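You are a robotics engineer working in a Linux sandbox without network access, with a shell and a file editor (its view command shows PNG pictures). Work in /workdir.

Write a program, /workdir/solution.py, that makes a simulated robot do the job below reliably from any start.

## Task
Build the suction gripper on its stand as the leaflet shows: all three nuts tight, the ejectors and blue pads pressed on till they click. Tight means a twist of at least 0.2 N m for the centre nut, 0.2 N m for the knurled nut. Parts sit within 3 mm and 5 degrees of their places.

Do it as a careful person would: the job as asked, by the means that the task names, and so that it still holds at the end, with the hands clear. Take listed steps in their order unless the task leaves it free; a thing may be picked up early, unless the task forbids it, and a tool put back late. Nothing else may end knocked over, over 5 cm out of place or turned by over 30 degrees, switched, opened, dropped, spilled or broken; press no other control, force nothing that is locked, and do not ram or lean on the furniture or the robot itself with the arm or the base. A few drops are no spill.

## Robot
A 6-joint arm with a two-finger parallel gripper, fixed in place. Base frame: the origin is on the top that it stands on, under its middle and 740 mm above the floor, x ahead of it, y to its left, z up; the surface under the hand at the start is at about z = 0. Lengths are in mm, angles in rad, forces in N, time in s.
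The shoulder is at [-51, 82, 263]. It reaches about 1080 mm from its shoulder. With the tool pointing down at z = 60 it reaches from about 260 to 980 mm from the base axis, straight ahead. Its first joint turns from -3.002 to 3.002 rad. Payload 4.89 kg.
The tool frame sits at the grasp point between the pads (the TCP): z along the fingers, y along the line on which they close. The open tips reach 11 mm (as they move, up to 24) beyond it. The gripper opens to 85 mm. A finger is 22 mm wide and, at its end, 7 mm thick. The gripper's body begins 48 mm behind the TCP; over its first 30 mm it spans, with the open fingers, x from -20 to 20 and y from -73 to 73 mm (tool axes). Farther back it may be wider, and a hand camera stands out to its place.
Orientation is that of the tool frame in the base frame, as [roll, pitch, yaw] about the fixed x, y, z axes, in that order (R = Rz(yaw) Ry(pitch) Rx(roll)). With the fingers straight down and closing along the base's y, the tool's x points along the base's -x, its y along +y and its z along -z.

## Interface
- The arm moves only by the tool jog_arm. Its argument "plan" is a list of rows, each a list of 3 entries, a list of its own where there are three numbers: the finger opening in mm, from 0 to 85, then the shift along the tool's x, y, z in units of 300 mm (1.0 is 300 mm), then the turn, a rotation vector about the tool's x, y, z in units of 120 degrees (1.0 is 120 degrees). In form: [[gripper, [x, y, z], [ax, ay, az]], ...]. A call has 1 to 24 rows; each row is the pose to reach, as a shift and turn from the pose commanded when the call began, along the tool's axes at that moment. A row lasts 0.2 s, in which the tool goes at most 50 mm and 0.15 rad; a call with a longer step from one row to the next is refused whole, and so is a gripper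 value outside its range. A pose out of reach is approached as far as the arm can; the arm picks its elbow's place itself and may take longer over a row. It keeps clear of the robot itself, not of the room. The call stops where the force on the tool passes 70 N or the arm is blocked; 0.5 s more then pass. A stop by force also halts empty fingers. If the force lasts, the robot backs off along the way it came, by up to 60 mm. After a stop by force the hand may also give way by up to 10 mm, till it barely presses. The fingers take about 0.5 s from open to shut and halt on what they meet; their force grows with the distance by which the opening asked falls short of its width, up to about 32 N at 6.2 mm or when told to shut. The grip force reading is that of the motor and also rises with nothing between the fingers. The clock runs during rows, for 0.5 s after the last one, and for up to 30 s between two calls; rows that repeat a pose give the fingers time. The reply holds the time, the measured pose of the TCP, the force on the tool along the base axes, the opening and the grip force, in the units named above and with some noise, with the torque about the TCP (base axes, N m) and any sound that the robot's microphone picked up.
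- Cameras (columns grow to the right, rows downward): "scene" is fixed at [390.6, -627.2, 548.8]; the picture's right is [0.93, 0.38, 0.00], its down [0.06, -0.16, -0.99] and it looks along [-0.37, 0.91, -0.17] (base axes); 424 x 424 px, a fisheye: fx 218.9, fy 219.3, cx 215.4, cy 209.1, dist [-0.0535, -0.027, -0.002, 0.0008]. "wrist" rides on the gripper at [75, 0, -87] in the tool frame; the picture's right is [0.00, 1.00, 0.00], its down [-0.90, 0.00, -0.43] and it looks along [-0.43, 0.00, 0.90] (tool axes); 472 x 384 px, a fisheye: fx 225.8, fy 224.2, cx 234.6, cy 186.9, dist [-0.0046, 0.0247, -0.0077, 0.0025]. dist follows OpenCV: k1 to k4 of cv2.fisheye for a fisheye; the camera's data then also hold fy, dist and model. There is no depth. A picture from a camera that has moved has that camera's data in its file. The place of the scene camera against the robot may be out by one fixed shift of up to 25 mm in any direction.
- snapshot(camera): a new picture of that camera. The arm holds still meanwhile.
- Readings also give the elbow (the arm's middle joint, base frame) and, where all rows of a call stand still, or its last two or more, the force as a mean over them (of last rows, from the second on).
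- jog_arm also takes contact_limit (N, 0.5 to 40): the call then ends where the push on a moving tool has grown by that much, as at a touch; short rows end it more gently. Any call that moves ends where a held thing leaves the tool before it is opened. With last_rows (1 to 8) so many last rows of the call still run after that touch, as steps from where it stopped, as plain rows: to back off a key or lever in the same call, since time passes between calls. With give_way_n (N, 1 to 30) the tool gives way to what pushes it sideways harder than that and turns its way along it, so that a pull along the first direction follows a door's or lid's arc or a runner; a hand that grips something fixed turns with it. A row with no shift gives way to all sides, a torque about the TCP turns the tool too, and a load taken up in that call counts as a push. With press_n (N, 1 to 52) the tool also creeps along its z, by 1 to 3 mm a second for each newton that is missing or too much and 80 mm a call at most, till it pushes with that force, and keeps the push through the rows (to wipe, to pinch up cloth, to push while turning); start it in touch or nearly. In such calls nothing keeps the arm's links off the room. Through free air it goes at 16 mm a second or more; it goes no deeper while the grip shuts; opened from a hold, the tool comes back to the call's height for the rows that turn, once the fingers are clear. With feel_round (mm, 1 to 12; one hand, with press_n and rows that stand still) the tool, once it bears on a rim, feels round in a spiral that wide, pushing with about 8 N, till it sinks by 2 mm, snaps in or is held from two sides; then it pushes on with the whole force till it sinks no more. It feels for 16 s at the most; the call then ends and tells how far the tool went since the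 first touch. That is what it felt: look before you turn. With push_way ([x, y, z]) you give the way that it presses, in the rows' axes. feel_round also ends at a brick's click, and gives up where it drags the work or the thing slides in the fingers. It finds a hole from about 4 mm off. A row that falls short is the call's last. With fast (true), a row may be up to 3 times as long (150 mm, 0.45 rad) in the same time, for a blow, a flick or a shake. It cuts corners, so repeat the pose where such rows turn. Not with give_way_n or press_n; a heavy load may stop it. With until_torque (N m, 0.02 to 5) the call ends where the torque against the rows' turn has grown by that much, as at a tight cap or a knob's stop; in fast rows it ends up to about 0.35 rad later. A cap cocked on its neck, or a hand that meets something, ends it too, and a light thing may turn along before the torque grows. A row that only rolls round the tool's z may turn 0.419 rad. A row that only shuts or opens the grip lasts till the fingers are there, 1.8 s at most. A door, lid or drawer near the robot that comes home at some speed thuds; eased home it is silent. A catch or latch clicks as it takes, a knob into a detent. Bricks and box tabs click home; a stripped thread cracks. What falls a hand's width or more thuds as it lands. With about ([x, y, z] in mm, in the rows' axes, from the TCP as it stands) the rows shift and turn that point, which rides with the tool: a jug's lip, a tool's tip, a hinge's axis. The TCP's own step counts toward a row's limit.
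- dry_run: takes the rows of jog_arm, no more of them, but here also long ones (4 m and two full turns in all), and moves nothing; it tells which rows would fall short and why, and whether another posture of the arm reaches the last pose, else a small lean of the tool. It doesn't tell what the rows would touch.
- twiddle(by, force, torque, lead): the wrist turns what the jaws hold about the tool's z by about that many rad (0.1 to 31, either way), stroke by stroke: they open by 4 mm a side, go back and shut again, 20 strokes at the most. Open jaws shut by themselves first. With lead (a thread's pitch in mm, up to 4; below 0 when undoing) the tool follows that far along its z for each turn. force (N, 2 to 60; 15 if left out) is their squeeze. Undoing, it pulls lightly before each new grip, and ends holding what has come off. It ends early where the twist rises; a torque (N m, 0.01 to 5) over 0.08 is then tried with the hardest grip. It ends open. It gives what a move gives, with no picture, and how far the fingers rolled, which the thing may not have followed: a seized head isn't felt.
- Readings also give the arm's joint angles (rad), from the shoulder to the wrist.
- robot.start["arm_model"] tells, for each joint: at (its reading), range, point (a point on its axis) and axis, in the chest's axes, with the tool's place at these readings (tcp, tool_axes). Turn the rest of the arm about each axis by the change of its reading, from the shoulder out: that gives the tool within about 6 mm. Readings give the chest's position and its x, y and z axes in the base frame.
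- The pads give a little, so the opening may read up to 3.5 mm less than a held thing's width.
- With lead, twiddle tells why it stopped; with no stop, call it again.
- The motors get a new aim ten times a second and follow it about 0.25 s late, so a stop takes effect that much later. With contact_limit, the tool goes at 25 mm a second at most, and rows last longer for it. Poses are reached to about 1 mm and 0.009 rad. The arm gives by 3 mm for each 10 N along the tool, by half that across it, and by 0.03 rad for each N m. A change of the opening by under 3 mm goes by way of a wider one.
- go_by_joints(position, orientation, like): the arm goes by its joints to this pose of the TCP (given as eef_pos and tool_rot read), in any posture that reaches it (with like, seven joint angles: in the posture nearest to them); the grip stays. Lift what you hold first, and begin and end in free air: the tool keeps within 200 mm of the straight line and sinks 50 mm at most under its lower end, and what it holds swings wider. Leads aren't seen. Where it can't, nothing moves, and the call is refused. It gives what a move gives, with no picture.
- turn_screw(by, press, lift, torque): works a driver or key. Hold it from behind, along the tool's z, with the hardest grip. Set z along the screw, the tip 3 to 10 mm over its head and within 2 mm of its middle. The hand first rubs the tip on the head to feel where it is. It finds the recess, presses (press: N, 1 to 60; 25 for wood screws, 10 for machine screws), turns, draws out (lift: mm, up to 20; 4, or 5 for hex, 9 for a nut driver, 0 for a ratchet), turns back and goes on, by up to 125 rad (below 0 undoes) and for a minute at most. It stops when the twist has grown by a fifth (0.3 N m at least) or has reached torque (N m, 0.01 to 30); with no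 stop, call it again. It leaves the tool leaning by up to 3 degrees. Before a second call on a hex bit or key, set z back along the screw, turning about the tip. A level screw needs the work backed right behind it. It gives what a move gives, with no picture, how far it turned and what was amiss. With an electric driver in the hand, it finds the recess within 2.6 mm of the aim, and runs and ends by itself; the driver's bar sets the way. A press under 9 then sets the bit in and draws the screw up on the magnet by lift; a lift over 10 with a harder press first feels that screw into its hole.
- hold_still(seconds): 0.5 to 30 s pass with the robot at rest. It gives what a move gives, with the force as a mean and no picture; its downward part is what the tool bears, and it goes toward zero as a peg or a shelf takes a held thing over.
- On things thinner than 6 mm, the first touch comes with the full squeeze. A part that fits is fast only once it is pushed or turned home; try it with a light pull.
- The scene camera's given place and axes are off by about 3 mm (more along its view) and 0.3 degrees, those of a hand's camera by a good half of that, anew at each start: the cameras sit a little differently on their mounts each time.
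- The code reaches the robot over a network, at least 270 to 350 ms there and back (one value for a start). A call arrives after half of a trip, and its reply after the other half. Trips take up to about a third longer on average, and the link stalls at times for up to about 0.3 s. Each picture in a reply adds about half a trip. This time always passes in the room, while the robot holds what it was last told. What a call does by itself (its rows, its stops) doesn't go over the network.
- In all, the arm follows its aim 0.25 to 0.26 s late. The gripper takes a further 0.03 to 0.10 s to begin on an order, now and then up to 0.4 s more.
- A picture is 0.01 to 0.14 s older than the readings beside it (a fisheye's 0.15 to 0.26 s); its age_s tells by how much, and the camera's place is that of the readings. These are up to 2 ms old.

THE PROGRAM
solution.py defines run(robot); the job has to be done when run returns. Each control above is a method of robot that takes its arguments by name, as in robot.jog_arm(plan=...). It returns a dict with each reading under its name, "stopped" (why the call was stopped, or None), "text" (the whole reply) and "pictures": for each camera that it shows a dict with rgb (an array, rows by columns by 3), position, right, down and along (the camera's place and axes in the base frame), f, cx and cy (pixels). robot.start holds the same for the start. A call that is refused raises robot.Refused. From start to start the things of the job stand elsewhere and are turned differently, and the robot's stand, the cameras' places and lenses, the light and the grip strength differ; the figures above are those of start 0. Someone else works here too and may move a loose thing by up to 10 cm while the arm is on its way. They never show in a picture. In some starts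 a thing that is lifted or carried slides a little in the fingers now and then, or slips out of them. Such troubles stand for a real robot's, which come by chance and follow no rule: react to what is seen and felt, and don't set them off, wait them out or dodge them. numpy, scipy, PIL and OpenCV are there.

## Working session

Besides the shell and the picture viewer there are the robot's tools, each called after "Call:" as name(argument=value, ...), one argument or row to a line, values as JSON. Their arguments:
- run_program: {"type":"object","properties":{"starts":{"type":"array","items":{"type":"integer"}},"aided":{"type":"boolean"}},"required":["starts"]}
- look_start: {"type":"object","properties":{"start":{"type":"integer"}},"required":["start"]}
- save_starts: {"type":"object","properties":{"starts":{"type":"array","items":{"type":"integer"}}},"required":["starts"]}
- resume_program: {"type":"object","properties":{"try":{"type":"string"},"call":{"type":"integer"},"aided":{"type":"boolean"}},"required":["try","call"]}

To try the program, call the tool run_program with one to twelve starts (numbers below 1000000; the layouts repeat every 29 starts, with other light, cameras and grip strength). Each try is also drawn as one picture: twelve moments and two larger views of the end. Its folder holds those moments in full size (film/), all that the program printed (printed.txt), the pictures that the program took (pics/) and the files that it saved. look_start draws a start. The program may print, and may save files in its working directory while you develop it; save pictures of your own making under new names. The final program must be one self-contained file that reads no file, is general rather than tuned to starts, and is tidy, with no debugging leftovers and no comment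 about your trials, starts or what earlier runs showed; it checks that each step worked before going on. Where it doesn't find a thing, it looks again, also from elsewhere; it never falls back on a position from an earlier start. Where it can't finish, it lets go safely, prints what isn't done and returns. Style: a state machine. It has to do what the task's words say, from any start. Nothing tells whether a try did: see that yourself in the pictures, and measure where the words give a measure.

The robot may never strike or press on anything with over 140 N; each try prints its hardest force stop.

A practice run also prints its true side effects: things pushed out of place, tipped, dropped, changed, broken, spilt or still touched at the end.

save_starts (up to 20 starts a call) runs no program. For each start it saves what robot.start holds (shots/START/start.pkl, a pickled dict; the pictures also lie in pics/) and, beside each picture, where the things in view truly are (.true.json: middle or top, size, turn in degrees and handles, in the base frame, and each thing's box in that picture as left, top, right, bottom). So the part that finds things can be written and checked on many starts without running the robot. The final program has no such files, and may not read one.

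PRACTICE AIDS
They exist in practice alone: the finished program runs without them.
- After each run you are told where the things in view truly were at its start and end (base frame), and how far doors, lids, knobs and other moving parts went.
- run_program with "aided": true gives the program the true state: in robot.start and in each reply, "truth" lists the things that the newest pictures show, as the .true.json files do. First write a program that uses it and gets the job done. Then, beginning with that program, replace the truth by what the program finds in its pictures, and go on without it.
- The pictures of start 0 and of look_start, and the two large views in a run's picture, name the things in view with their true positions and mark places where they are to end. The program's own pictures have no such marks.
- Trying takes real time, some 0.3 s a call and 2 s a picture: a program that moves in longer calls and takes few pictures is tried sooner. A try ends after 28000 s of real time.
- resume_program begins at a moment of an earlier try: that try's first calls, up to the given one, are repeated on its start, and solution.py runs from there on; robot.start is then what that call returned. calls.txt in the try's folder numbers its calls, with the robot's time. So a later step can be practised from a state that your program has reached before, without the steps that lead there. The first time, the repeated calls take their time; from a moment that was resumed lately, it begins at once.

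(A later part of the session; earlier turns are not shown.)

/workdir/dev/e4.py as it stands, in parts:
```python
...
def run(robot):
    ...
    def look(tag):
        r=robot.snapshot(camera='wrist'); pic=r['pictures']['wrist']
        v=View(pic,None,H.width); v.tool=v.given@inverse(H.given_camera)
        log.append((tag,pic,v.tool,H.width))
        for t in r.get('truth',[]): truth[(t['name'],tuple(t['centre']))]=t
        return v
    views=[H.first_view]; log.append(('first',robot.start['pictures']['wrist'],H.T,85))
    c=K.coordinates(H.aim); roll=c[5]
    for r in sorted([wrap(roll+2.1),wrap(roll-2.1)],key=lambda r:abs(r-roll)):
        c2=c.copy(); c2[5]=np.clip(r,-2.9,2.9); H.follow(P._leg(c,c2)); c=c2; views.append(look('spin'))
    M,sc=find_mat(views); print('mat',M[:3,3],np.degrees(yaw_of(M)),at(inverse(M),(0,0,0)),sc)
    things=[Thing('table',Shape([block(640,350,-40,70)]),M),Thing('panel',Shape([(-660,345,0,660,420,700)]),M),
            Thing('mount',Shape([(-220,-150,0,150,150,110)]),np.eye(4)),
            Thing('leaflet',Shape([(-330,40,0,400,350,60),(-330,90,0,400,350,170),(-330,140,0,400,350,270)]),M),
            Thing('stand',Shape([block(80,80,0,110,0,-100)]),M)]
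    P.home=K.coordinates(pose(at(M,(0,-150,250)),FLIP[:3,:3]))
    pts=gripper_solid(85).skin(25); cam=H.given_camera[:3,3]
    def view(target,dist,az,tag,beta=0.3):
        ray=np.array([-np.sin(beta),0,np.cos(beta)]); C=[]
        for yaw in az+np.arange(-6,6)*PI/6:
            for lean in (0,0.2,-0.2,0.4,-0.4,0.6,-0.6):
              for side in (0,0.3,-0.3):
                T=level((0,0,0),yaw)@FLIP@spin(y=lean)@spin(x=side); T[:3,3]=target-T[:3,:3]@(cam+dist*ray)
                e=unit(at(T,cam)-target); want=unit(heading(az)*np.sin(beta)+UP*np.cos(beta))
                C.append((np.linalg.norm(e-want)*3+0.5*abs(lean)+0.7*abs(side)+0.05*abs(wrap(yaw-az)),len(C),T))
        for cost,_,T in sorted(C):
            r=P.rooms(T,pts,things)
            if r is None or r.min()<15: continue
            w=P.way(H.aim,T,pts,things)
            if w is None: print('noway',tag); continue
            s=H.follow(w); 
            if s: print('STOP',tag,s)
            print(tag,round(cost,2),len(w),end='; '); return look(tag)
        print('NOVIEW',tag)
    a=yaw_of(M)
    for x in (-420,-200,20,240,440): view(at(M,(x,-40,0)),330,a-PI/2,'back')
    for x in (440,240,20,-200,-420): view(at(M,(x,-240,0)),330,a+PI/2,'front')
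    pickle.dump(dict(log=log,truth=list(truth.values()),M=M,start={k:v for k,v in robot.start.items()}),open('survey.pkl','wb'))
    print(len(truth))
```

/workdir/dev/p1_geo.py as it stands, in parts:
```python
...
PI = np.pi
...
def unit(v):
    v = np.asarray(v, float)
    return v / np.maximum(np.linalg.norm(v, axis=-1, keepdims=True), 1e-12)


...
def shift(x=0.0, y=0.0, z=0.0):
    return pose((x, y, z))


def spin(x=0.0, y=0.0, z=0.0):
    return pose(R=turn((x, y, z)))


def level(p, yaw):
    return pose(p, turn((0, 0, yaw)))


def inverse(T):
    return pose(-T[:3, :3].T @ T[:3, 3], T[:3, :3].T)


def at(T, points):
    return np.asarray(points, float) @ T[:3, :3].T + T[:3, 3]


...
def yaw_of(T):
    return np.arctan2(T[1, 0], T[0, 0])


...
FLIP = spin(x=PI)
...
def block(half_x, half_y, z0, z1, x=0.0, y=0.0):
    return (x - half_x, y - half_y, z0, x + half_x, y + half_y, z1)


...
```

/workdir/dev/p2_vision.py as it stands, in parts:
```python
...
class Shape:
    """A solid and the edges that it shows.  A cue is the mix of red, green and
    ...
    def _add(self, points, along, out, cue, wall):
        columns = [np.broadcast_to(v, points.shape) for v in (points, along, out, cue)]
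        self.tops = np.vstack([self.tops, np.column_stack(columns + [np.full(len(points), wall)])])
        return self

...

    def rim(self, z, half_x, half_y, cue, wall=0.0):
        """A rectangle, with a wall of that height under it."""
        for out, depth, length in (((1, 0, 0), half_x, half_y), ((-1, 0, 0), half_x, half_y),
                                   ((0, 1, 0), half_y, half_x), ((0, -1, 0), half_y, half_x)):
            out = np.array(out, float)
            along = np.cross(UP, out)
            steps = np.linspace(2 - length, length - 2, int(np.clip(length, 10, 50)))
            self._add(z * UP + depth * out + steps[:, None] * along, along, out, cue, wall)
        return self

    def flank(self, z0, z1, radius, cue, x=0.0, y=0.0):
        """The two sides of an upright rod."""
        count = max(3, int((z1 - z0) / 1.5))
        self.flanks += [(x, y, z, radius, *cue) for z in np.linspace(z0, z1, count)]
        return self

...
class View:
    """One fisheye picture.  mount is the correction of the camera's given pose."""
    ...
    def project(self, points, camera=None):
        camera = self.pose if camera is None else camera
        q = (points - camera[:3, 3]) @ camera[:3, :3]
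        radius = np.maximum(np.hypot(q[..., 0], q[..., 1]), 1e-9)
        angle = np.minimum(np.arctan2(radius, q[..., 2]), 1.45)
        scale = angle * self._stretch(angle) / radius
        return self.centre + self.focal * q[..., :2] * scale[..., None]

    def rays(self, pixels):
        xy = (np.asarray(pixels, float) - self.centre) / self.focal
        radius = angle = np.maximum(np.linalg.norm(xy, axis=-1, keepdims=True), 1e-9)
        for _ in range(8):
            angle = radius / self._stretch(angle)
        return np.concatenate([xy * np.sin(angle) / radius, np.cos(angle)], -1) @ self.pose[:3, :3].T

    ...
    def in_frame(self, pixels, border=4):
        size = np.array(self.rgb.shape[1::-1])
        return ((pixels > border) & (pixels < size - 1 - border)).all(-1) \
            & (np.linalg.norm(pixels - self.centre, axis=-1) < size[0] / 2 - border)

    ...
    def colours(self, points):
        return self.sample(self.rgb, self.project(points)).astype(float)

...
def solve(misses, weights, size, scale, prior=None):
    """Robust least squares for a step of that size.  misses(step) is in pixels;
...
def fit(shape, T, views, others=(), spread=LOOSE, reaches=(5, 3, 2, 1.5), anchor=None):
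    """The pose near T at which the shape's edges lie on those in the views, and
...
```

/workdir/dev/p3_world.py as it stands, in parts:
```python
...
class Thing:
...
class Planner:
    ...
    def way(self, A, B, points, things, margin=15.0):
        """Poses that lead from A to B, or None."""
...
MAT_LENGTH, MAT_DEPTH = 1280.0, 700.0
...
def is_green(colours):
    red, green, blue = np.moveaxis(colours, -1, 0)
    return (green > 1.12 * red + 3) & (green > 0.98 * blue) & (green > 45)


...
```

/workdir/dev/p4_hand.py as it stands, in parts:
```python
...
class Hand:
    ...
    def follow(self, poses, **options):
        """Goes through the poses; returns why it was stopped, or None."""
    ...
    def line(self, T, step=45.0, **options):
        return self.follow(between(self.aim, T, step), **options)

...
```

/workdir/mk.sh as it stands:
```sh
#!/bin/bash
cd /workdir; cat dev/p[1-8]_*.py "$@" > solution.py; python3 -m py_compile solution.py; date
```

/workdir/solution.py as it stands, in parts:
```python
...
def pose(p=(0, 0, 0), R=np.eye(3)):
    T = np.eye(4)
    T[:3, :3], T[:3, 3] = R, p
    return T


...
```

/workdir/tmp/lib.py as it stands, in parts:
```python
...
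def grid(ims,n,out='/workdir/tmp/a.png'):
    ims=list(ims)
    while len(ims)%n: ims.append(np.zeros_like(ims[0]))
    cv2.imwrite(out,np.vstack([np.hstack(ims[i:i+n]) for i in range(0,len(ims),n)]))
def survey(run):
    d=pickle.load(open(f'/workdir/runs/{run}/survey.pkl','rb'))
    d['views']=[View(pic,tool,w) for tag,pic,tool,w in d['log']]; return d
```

View /workdir/tmp/a.png

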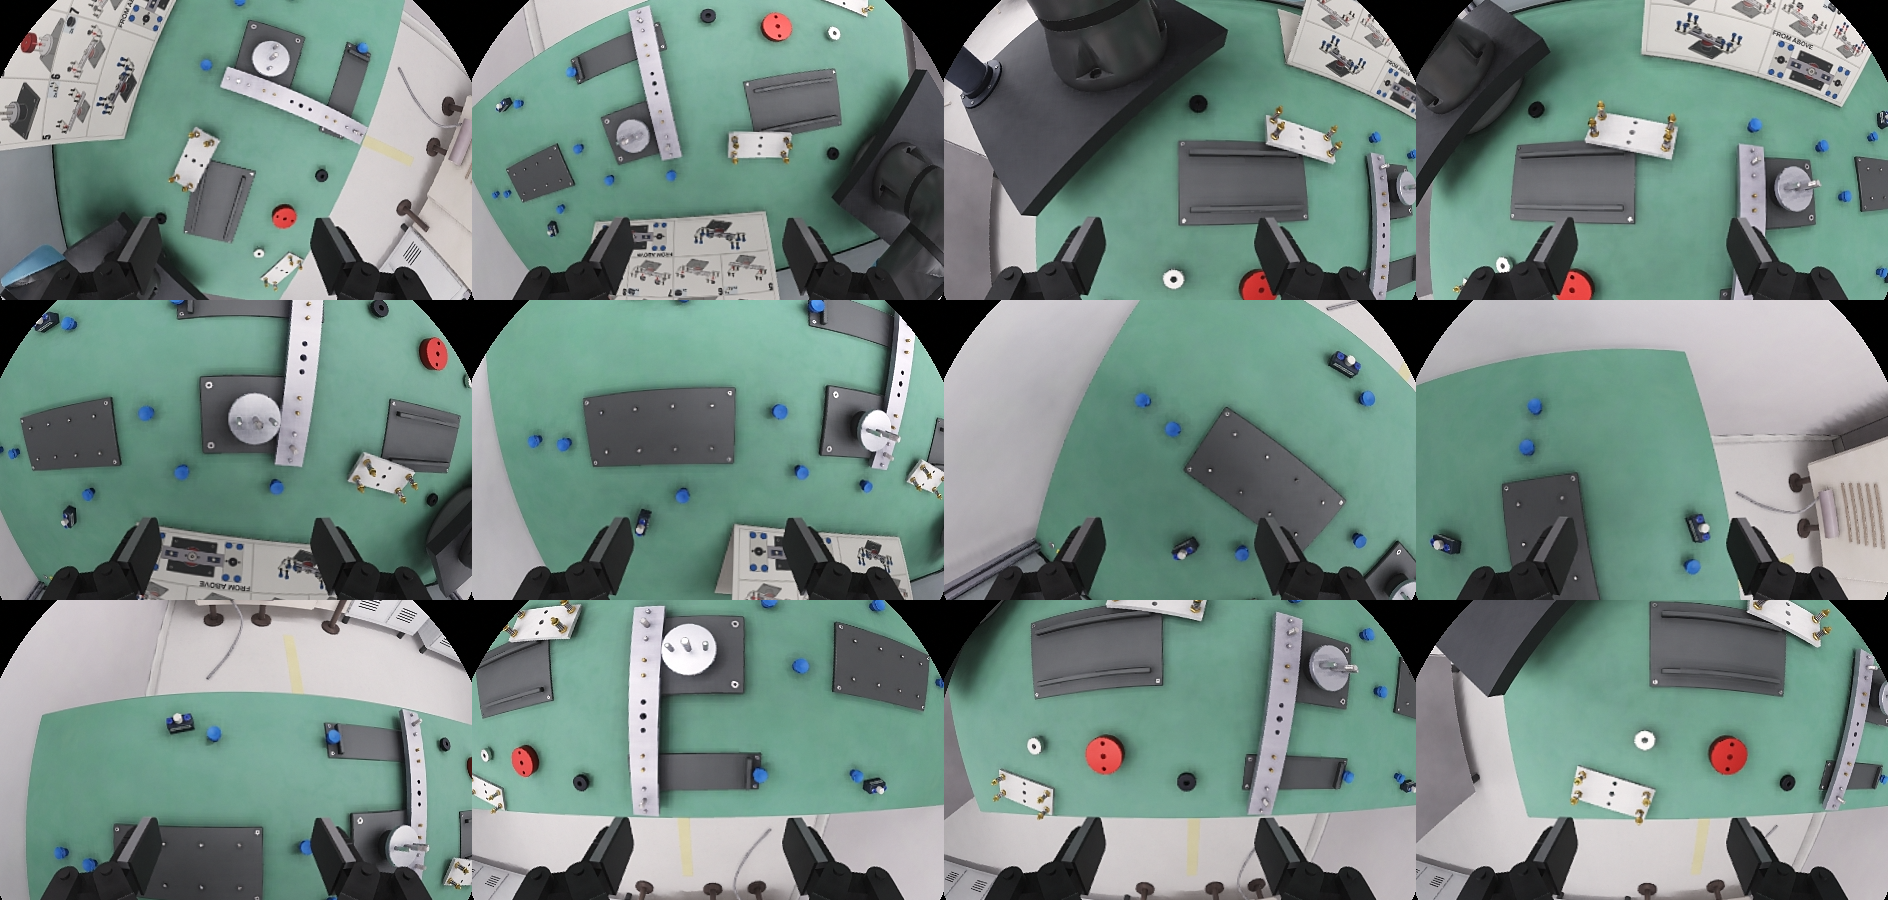

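```bash
cd /workdir; cat >> tmp/lib.py <<'E'
def tri(obs):
    A=np.zeros((3,3));b=np.zeros(3)
    for v,uv in obs:
        d=v.rays(uv); M=np.eye(3)-np.outer(d,d); A+=M; b+=M@v.eye
    P=np.linalg.solve(A,b)
    return P,[round(float(np.linalg.norm(v.project(P)-uv)),1) for v,uv in obs]
def ortho(v,T,w,h,res,z=0):
    xs=np.arange(-w/2,w/2+1e-6,res); ys=-np.arange(-h/2,h/2+1e-6,res)
    P=at(T,np.stack([*np.meshgrid(xs,ys),np.full((len(ys),len(xs)),z)],-1))
    return v.colours(P)[:,:,::-1].astype(np.uint8).copy()
E
cat > tmp/t.py <<'E'
exec(open('/workdir/tmp/lib.py').read())
d=survey('009_start13'); V=d['views']; M=d['M']
print(tri([(V[3],(282,30)),(V[4],(125,30))]),tri([(V[3],(80,207)),(V[12],(74,95))]))
print(tri([(V[3],(283,46)),(V[4],(133,41))]),tri([(V[3],(91,214)),(V[12],(87,92))]))
ims=[]
for k,c,z in [(3,(-310,-85),6),(11,(-310,-85),6),(6,(285,-95),8),(10,(0,-270),4),(9,(0,-270),4),(5,(0,-100),10)]:
    im=ortho(V[k],M@shift(*c),260,160,0.42,z)
    for g in range(-120,121,20): cv2.line(im,(int((g+130)/.42),0),(int((g+130)/.42),8 if g else 20),(0,255,255)); cv2.line(im,(0,int((g+80)/.42)),(8 if g else 20,int((g+80)/.42)),(0,255,255))
    ims.append(im)
grid(ims,3)
for t in d['truth']: print(t['name'],at(inverse(M),t['centre']),t['tilt'],end='; ')
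E
python3 tmp/t.py
```

```text
(array([146.04, 136.12, 106.12]), [4.4, 4.2]) (array([615.92, 199.46, 864.65]), [508.4, 537.0])
(array([153.88, 135.54,  82.76]), [5.9, 5.7]) (array([ 195.22, -168.46,  160.35]), [0.8, 0.8])
flange adapter [-307.93 -236.84    9.91] 0; cross beam [ -64.58 -178.43   30.92] 2; pad plate [-480.49 -302.99   20.91] 0; pad plate [-226.87   -8.29   27.91] 18; centre nut [-428.36 -216.88    6.91] 0; knurled nut [-392.13   38.78    6.91] 0; knurled nut [-188.67 -280.85    6.92] 0; vacuum ejector [347.87  75.49  17.92] 0; vacuum ejector [ 322.63 -284.71   17.92] 0; suction pad [-41.05   7.08   9.91] 0; suction pad [ 271.52 -265.44    9.92] 0; suction pad [  94.72 -264.46   13.92] 0; suction pad [ 97.8  -16.93   9.91] 0; suction pad [ 143.28 -106.26    9.92] 0; suction pad [277.71  22.43   9.92] 0; leaflet [  2.09 209.78 131.91] 0; suction pad [526.96 -77.51   9.92] 0; suction pad [463.9  -66.14   9.92] 0; 
```

View /workdir/tmp/a.png

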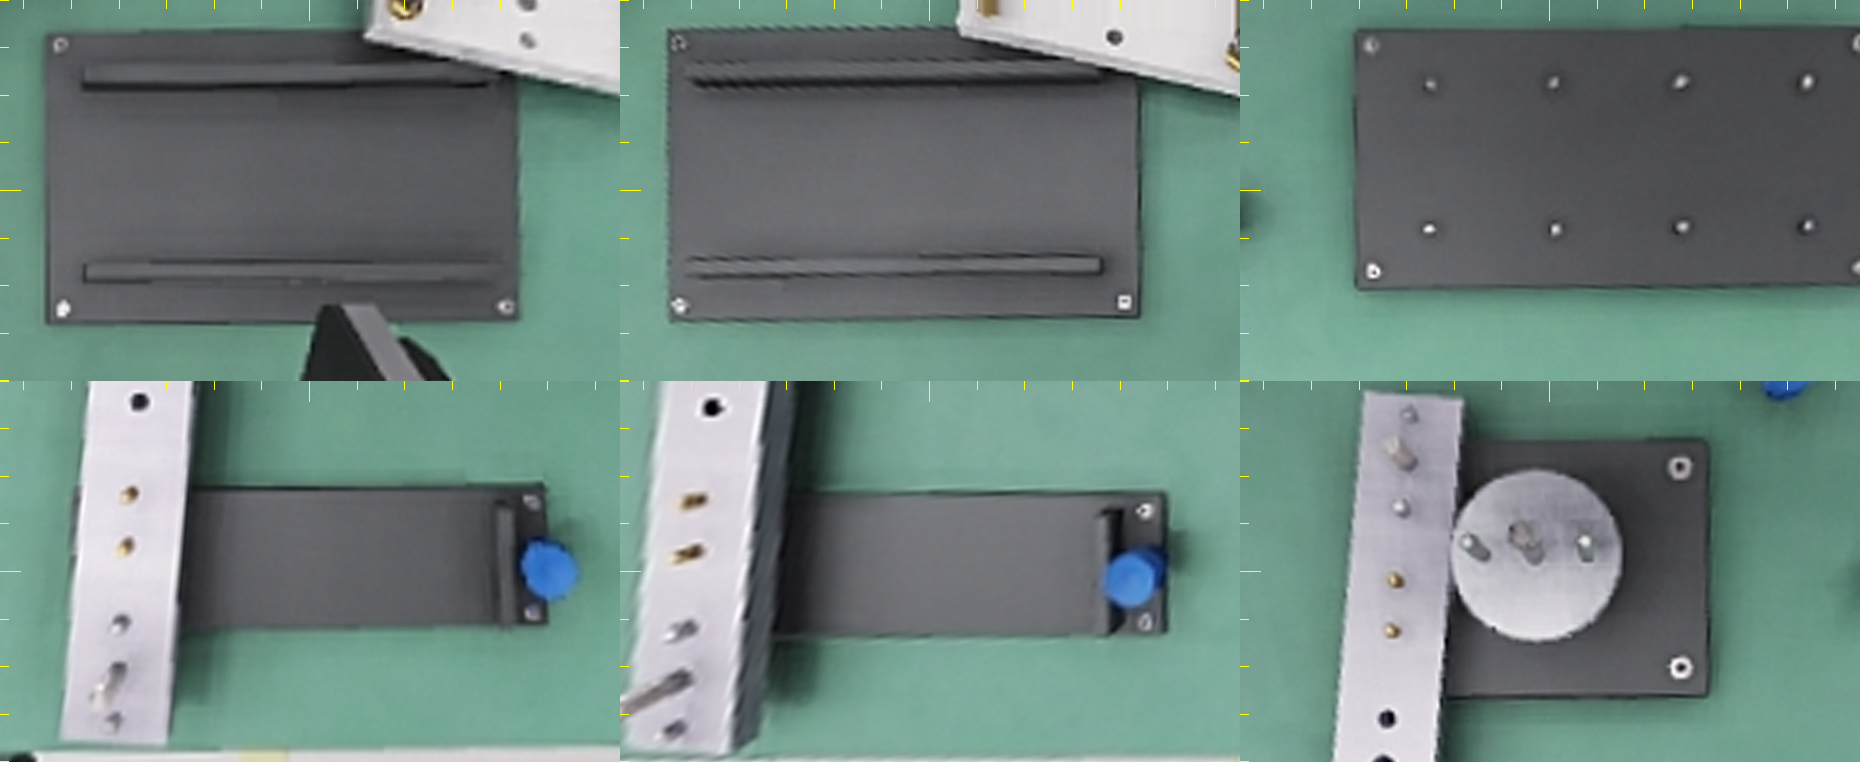

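```bash
cd /workdir; cat > tmp/t.py <<'E'
exec(open('/workdir/tmp/lib.py').read())
d=survey('009_start13'); V=d['views']; M=d['M']
def wire(v,boxes,T=np.eye(4),S=1.3,im=None):
    im=cv2.resize(np.clip((v.rgb[:,:,::-1]/255.)**0.6*255,0,255).astype(np.uint8),None,fx=S,fy=S,interpolation=cv2.INTER_CUBIC) if im is None else im
    for b in boxes:
        C=np.array(list(itertools.product(*zip(b[:3],b[3:]))),float)
        for i,j in itertools.combinations(range(8),2):
            if (C[i]!=C[j]).sum()==1:
                for p in v.project(at(T,C[i]+np.linspace(0,1,30)[:,None]*(C[j]-C[i]))): cv2.circle(im,(int((p[0]+.5)*S),int((p[1]+.5)*S)),1,(0,255,255),-1)
    return im
B=[(-150,-140,76,150,140,100)]
L=level((337,452,0),np.radians(36))@shift(y=-96)@spin(x=PI/2-0.468)
ims=[]
for k in (2,3,4,12,1):
    im=wire(V[k],B); im=wire(V[k],[(-210,0,0,210,297,0)],L,im=im); im=wire(V[k],[(-640,350,0,640,350,600)],M,im=im); ims.append(im)
sv=View(d['start']['pictures']['scene']); im=wire(sv,B,S=1.3); im=wire(sv,[(-640,350,0,640,350,600)],M,im=im); ims.append(cv2.resize(im,ims[0].shape[1::-1]))
grid(ims,3)
E
python3 tmp/t.py
```

```text
(no output)
```

View /workdir/tmp/a.png

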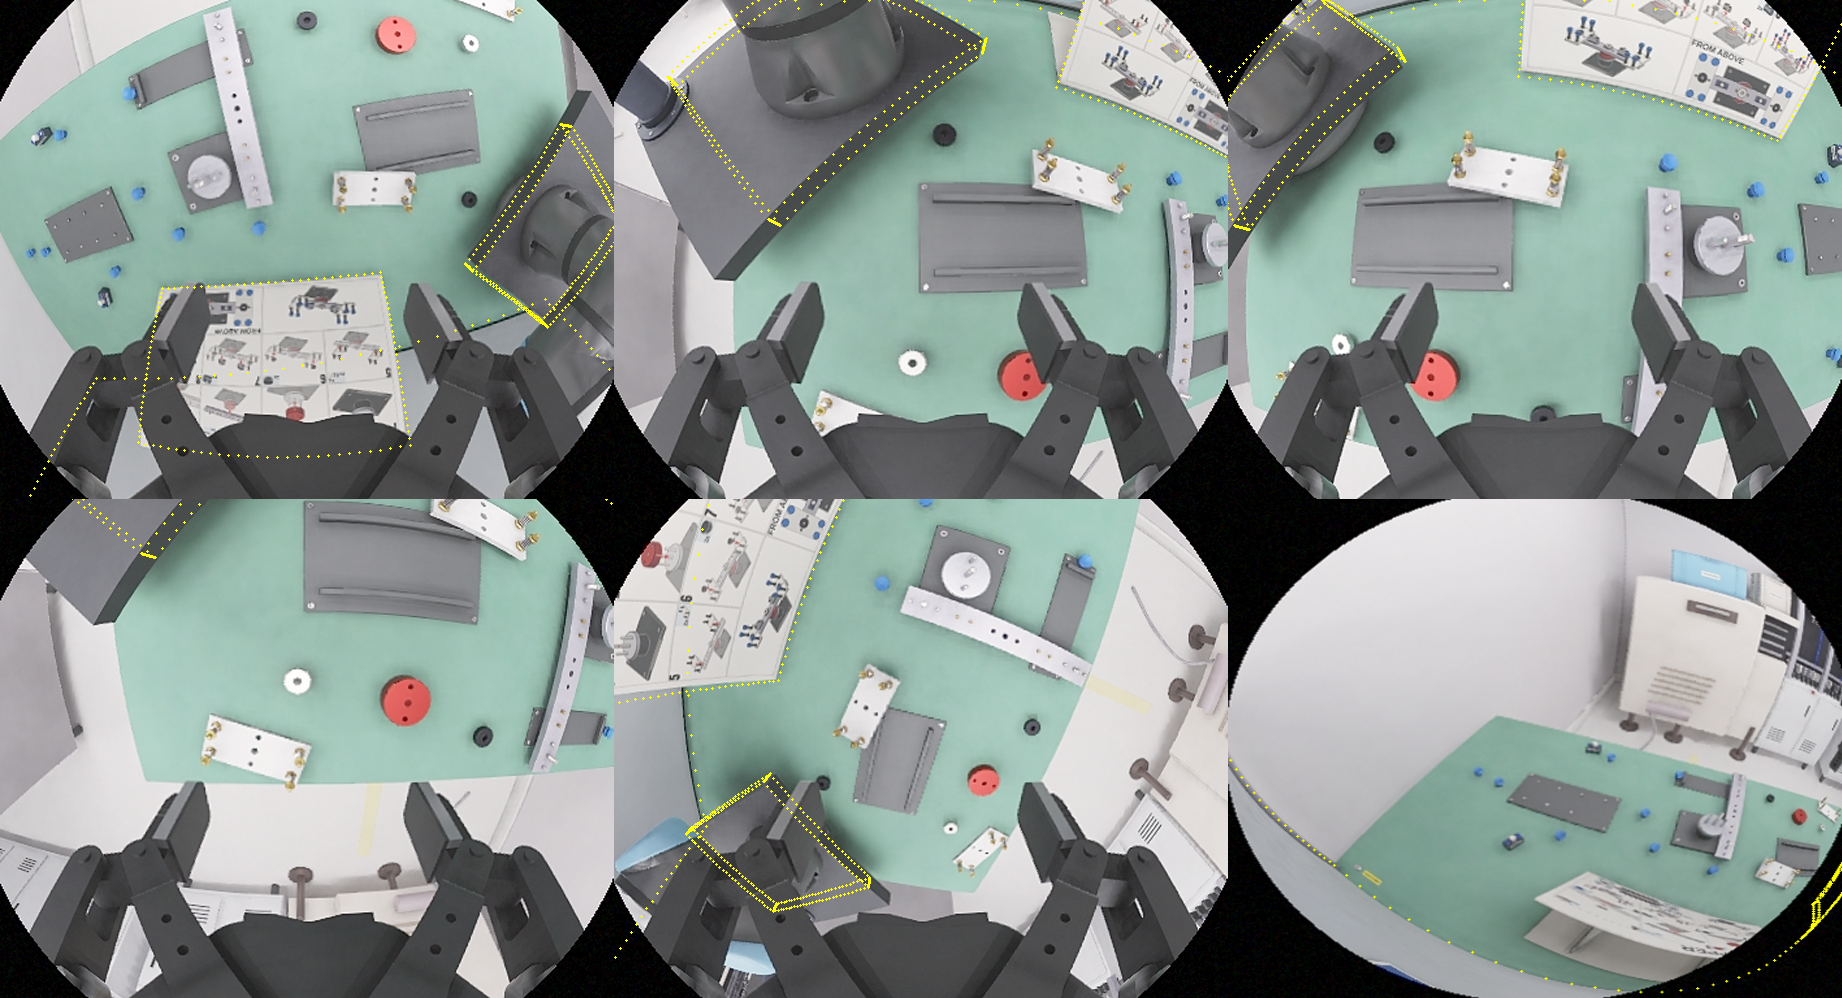

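```bash
cd /workdir; python3 - <<'E'
s=open('dev/p2_vision.py').read()
a=s.index('    def rim('); b=s.index('    def flank(')
s=s[:a]+'''    def line(self, begin, end, out, cue, wall=0.0):
        begin, end = np.array(begin, float), np.array(end, float)
        length, along = np.linalg.norm(end - begin), unit(end - begin)
        steps = np.linspace(2, length - 2, int(np.clip(length / 2, 10, 50)))
        return self._add(begin + steps[:, None] * along, along, np.array(out, float), cue, wall)

    def rim(self, z, half_x, half_y, cue, wall=0.0):
        """A rectangle, with a wall of that height under it."""
        for s in (-1, 1):
            self.line((s * half_x, -half_y, z), (s * half_x, half_y, z), (s, 0, 0), cue, wall)
            self.line((-half_x, s * half_y, z), (half_x, s * half_y, z), (0, s, 0), cue, wall)
        return self

'''+s[b:]
open('dev/p2_vision.py','w').write(s)
E
cat >> dev/p3_world.py <<'E'


PANEL = Shape([(-MAT_LENGTH / 2 - 20, MAT_DEPTH / 2 - 5, 0, MAT_LENGTH / 2 + 20, MAT_DEPTH / 2 + 80, 720)])
ROBOT_STAND = Shape([(-150, -235, 76, 150, 140, 100)], [(0, 0, 0, 76, 132), (-100, -180, 100, 1300, 45)])
SLOPE = np.array([0, 0.451, 0.892])
LEAFLET = Shape([(-212, 0.506 * z + 1, 0, 212, 195, z + 19) for z in range(0, 266, 19)])
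LEAFLET.line((-210, 0, 0), (210, 0, 0), -SLOPE, (1, 0, 0))
for end in (-1, 1):
    LEAFLET.line((210 * end, 0, 0), (210 * end, 0, 0) + 200 * SLOPE, (end, 0, 0), (1, 0, 0))


def find_leaflet(mat, views):
    """The pose of the leaflet's lower edge, which stands on the back half of the mat."""
    across, rising = np.linspace(-190, 190, 12), np.linspace(10, 70, 4)
    inside = [(x, 0, 0) + 14 * SLOPE for x in across] + [(x, 0, 0) + s * SLOPE for x in (-198, 198) for s in rising]
    outside = [(x, -12, 0) for x in across] + [(x, 0, 0) + s * SLOPE for x in (-222, 222) for s in rising]
    points, signs = np.array(inside + outside), np.repeat([-1, 1], len(inside))
    poses = [mat @ level((x, y, 0), yaw) for x in range(-300, 301, 10) for y in range(-20, 221, 10)
             for yaw in np.arange(-0.35, 0.36, 0.04)]
    points = np.array([at(T, points) for T in poses])
    scores = sum(((is_green(view.colours(points)) - 0.5) * view.in_frame(view.project(points)) * signs).mean(1)
                 for view in views) / len(views)
    T = poses[scores.argmax()]
    board = Shape([(-200, 100, 0, 200, 195, 1)])
    board.tops = LEAFLET.tops
    return fit(board, T, views, spread=(20, 20, 0.1, 1e-4, 1e-4, 0.05), reaches=(6, 4, 2))
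E
python3 - <<'E'
s=open('/workdir/dev/e4.py').read()
a=s.index("    things=["); b=s.index("    P.home")
s=s[:a]+'''    things=[Thing('table',Shape([block(640,350,-40,70)]),M),Thing('panel',PANEL,M),Thing('mount',ROBOT_STAND,np.eye(4)),
            Thing('stand',Shape([block(80,80,0,110,0,-100)]),M)]
'''+s[b:]
s=s.replace("    for x in (-420,-200,20,240,440)","""    G=level(at(M,(0,-170,max(H.aim[2,3],330))),a-PI/2)@FLIP
    w=P.way(H.aim,G,pts,things); print('home',H.follow(w),min(T[2,3] for T in w))
    v=look('home'); L,q=find_leaflet(M,[v]); print('leaflet',q,at(inverse(M),L[:3,3]),np.degrees(yaw_of(L)-a)); things.append(Thing('leaflet',LEAFLET,L))
    for x in (-420,-200,20,240,440)""").replace("M=M,","M=M,L=L,").replace("print('noway',tag); continue","print('noway',end=' '); continue")
open('/workdir/dev/e4.py','w').write(s)
E
./mk.sh dev/e4.py
```

```text
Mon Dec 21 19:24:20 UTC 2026
```

Call:
run_program(
  starts=[28,11,6,0],
  aided=true,
)

```text
start 28: the program ran to its end; ended at 62 s after 30 calls; force stops 0; side effects: none; picture: runs/010_start28/film.png
truly, at the start (base frame, mm): flange adapter middle [581.0, 130.0, 10.0], turned 88.0 degrees; cross beam middle [634.0, 74.0, 33.0], turned 45.0 degrees; pad plate middle [468.0, -49.0, 21.0], turned -139.0 degrees; pad plate middle [318.0, -249.0, 21.0], turned 173.0 degrees; centre nut middle [443.0, -156.0, 7.0], turned -116.0 degrees; knurled nut middle [382.0, 89.0, 7.0], turned -164.0 degrees; knurled nut middle [448.0, 41.0, 7.0], turned -71.0 degrees; vacuum ejector middle [699.0, 61.0, 18.0], turned -178.0 degrees; vacuum ejector middle [646.0, 199.0, 18.0], turned 175.0 degrees; suction pad middle [630.0, 286.0, 10.0], turned -143.0 degrees; suction pad middle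 [511.0, 324.0, 10.0], turned 33.0 degrees; suction pad middle [682.0, 256.0, 10.0], turned -144.0 degrees; suction pad middle [714.0, 415.0, 18.0], turned -49.0 degrees; suction pad middle [634.0, 308.0, 10.0], turned 1.0 degrees; suction pad middle [706.0, 361.0, 18.0], turned -76.0 degrees; suction pad middle [829.0, 331.0, 10.0], turned -71.0 degrees
truly, at the end (base frame, mm): flange adapter middle [581.0, 130.0, 10.0], turned 88.0 degrees; cross beam middle [634.0, 74.0, 33.0], turned 45.0 degrees; pad plate middle [468.0, -49.0, 21.0], turned -139.0 degrees; pad plate middle [318.0, -249.0, 21.0], turned 173.0 degrees; centre nut middle [443.0, -156.0, 7.0], turned -116.0 degrees; knurled nut middle [382.0, 89.0, 7.0], turned -164.0 degrees; knurled nut middle [448.0, 41.0, 7.0], turned -71.0 degrees; vacuum ejector middle [699.0, 61.0, 18.0], turned -178.0 degrees; vacuum ejector middle [646.0, 199.0, 18.0], turned 175.0 degrees; suction pad middle [630.0, 286.0, 10.0], turned -143.0 degrees; suction pad middle [511.0, 324.0, 10.0], turned 33.0 degrees; suction pad middle [682.0, 256.0, 10.0], turned -144.0 degrees; suction pad middle [634.0, 308.0, 10.0], turned 1.0 degrees
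mat [445.34 271.67  -0.02] 45.01866851002671 [-506.96  122.97    0.01] 3559.933349609375
home None 380.4795553115307
leaflet 1.0 [-69.25  83.64   0.06] 5.777228687889409
back 0.46 24; back 0.46 6; back 0.0 23; back 0.0 6; back 0.94 5; front 0.74 38; front 0.0 13; front 0.0 6; front 0.0 6; front 0.0 6; 17

start 11: the program ran to its end; ended at 62 s after 30 calls; force stops 0; side effects: none; picture: runs/010_start11/film.png
truly, at the start (base frame, mm): flange adapter middle [457.0, 274.0, 10.0], turned 60.0 degrees; cross beam middle [358.0, 489.0, 22.0], turned 95.0 degrees; pad plate middle [402.0, 221.0, 21.0], turned -155.0 degrees; pad plate middle [430.0, 88.0, 21.0], turned 70.0 degrees; centre nut middle [202.0, 381.0, 7.0], turned 144.0 degrees; knurled nut middle [264.0, 384.0, 7.0], turned -27.0 degrees; knurled nut middle [329.0, 337.0, 7.0], turned 98.0 degrees; vacuum ejector middle [120.0, 928.0, 18.0], turned 65.0 degrees; suction pad middle [509.0, 571.0, 10.0], turned -56.0 degrees; suction pad middle [155.0, 725.0, 10.0], turned 49.0 degrees; suction pad middle [294.0, 629.0, 9.0], turned -108.0 degrees; suction pad middle [418.0, 750.0, 10.0], turned 146.0 degrees; suction pad middle [248.0, 619.0, 10.0], turned -66.0 degrees; suction pad middle [384.0, 959.0, 10.0], turned 172.0 degrees; suction pad middle [426.0, 697.0, 10.0], turned -97.0 degrees; suction pad middle [388.0, 854.0, 10.0], turned -85.0 degrees
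truly, at the end (base frame, mm): flange adapter middle [457.0, 274.0, 10.0], turned 60.0 degrees; cross beam middle [358.0, 489.0, 22.0], turned 95.0 degrees; pad plate middle [402.0, 221.0, 21.0], turned -155.0 degrees; pad plate middle [430.0, 88.0, 21.0], turned 70.0 degrees; centre nut middle [202.0, 381.0, 7.0], turned 144.0 degrees; knurled nut middle [264.0, 384.0, 7.0], turned -27.0 degrees; knurled nut middle [329.0, 337.0, 7.0], turned 98.0 degrees; vacuum ejector middle [470.0, 679.0, 18.0], turned -123.0 degrees; suction pad middle [509.0, 571.0, 10.0], turned -56.0 degrees; suction pad middle [294.0, 629.0, 9.0], turned -108.0 degrees; suction pad middle [418.0, 750.0, 10.0], turned 146.0 degrees; suction pad middle [248.0, 619.0, 10.0], turned -66.0 degrees; suction pad middle [426.0, 697.0, 10.0], turned -97.0 degrees
mat [176.33 497.14   0.16] 89.84354577182067 [-497.62  174.97   -0.15] 4167.60009765625
home None 359.72035267054446
leaflet 0.7230769230769231 [ 52.05 116.31   0.  ] -16.533721169760398
back 0.46 24; back 0.46 6; back 0.0 23; back 0.0 6; back 0.68 5; front 0.5 34; front 0.0 9; front 0.0 6; front 0.0 6; front 0.0 6; 18

start 6: the program ran to its end; ended at 60 s after 30 calls; force stops 0; side effects: none; picture: runs/010_start6/film.png
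truly, at the start (base frame, mm): flange adapter middle [419.0, 54.0, 10.0], turned 130.0 degrees; cross beam middle [597.0, 110.0, 33.0], turned 45.0 degrees; pad plate middle [323.0, -110.0, 33.0], turned 66.0 degrees; pad plate middle [319.0, 120.0, 23.0], turned 51.0 degrees; centre nut middle [230.0, -148.0, 7.0], turned -147.0 degrees; knurled nut middle [437.0, -36.0, 7.0], turned -110.0 degrees; vacuum ejector middle [789.0, 632.0, 18.0], turned 83.0 degrees; vacuum ejector middle [729.0, 255.0, 18.0], turned 38.0 degrees; suction pad middle [703.0, 319.0, 10.0], turned 167.0 degrees; suction pad middle [598.0, 310.0, 10.0], turned 49.0 degrees; suction pad middle [541.0, 355.0, 10.0], turned -140.0 degrees; suction pad middle [724.0, 450.0, 18.0], turned 45.0 degrees; suction pad middle [808.0, 373.0, 10.0], turned 143.0 degrees; suction pad middle [769.0, 326.0, 10.0], turned 50.0 degrees; suction pad middle [482.0, 356.0, 10.0], turned 108.0 degrees; leaflet middle [213.0, 335.0, 133.0], turned 37.0 degrees
truly, at the end (base frame, mm): flange adapter middle [419.0, 54.0, 10.0], turned 130.0 degrees; cross beam middle [597.0, 110.0, 33.0], turned 45.0 degrees; pad plate middle [323.0, -110.0, 33.0], turned 66.0 degrees; pad plate middle [319.0, 120.0, 23.0], turned 51.0 degrees; centre nut middle [230.0, -148.0, 7.0], turned -147.0 degrees; knurled nut middle [437.0, -36.0, 7.0], turned -110.0 degrees; vacuum ejector middle [729.0, 255.0, 18.0], turned 38.0 degrees; suction pad middle [703.0, 319.0, 10.0], turned 167.0 degrees; suction pad middle [598.0, 310.0, 10.0], turned 49.0 degrees; suction pad middle [769.0, 326.0, 10.0], turned 50.0 degrees
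mat [415.18 303.99  -0.03] 44.783614945659515 [-508.83   76.7     0.02] 3942.214599609375
home None 340.77040886512333
leaflet 1.0 [-131.39   68.41    0.02] -7.182681319690027
back 0.46 24; back 0.46 6; back 0.0 23; back 0.0 6; back 0.5 9; front 0.5 38; front 0.0 9; front 0.0 6; front 0.0 6; front 0.0 6; 17

start 0: the program ran to its end; ended at 63 s after 30 calls; force stops 0; side effects: none; picture: runs/010_start0/film.png
truly, at the start (base frame, mm): flange adapter middle [430.0, 134.0, 10.0], turned -153.0 degrees; cross beam middle [481.0, 24.0, 27.0], turned 31.0 degrees; pad plate middle [280.0, -170.0, 21.0], turned 91.0 degrees; pad plate middle [343.0, 145.0, 29.0], turned 14.0 degrees; centre nut middle [273.0, -63.0, 7.0], turned -145.0 degrees; knurled nut middle [550.0, -23.0, 7.0], turned -171.0 degrees; knurled nut middle [372.0, -153.0, 7.0], turned -44.0 degrees; vacuum ejector middle [615.0, 225.0, 18.0], turned -148.0 degrees; vacuum ejector middle [818.0, 704.0, 18.0], turned -42.0 degrees; suction pad middle [780.0, 408.0, 10.0], turned 164.0 degrees; suction pad middle [627.0, 449.0, 18.0], turned -41.0 degrees; suction pad middle [732.0, 298.0, 10.0], turned -153.0 degrees; suction pad middle [674.0, 352.0, 10.0], turned -32.0 degrees; suction pad middle [580.0, 342.0, 10.0], turned 52.0 degrees; suction pad middle [805.0, 447.0, 10.0], turned 180.0 degrees; suction pad middle [695.0, 690.0, 10.0], turned -29.0 degrees
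truly, at the end (base frame, mm): flange adapter middle [430.0, 134.0, 10.0], turned -153.0 degrees; cross beam middle [481.0, 24.0, 27.0], turned 31.0 degrees; pad plate middle [280.0, -170.0, 21.0], turned 91.0 degrees; pad plate middle [343.0, 145.0, 29.0], turned 14.0 degrees; centre nut middle [273.0, -63.0, 7.0], turned -145.0 degrees; knurled nut middle [550.0, -23.0, 7.0], turned -171.0 degrees; knurled nut middle [372.0, -153.0, 7.0], turned -44.0 degrees; vacuum ejector middle [615.0, 225.0, 18.0], turned -148.0 degrees; suction pad middle [732.0, 298.0, 10.0], turned -153.0 degrees; suction pad middle [674.0, 352.0, 10.0], turned -32.0 degrees; suction pad middle [580.0, 342.0, 10.0], turned 52.0 degrees
mat [439.26 335.93  -0.03] 44.98149371474436 [-548.17   72.89    0.04] 3858.168701171875
home None 375.96133466365865
leaflet 0.999674675877029 [116.48  72.5    0.02] 6.814755891681241
back 0.46 24; back 0.0 24; back 0.0 6; back 0.0 5; back 0.5 9; front 0.5 38; front 0.0 9; front 0.0 6; front 0.0 6; front 0.0 7; 18
```

```bash
cd /workdir; sed -i "s/^    print(len(truth))//; s/print(tag,round(cost,2),len(w),end='; '); //; s/; print('mat'.*$//; s/print('home',H.follow(w),min(T\[2,3\] for T in w))/H.follow(w)/" dev/e4.py; ./mk.sh dev/e4.py
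```

```text
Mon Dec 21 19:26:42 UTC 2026
```

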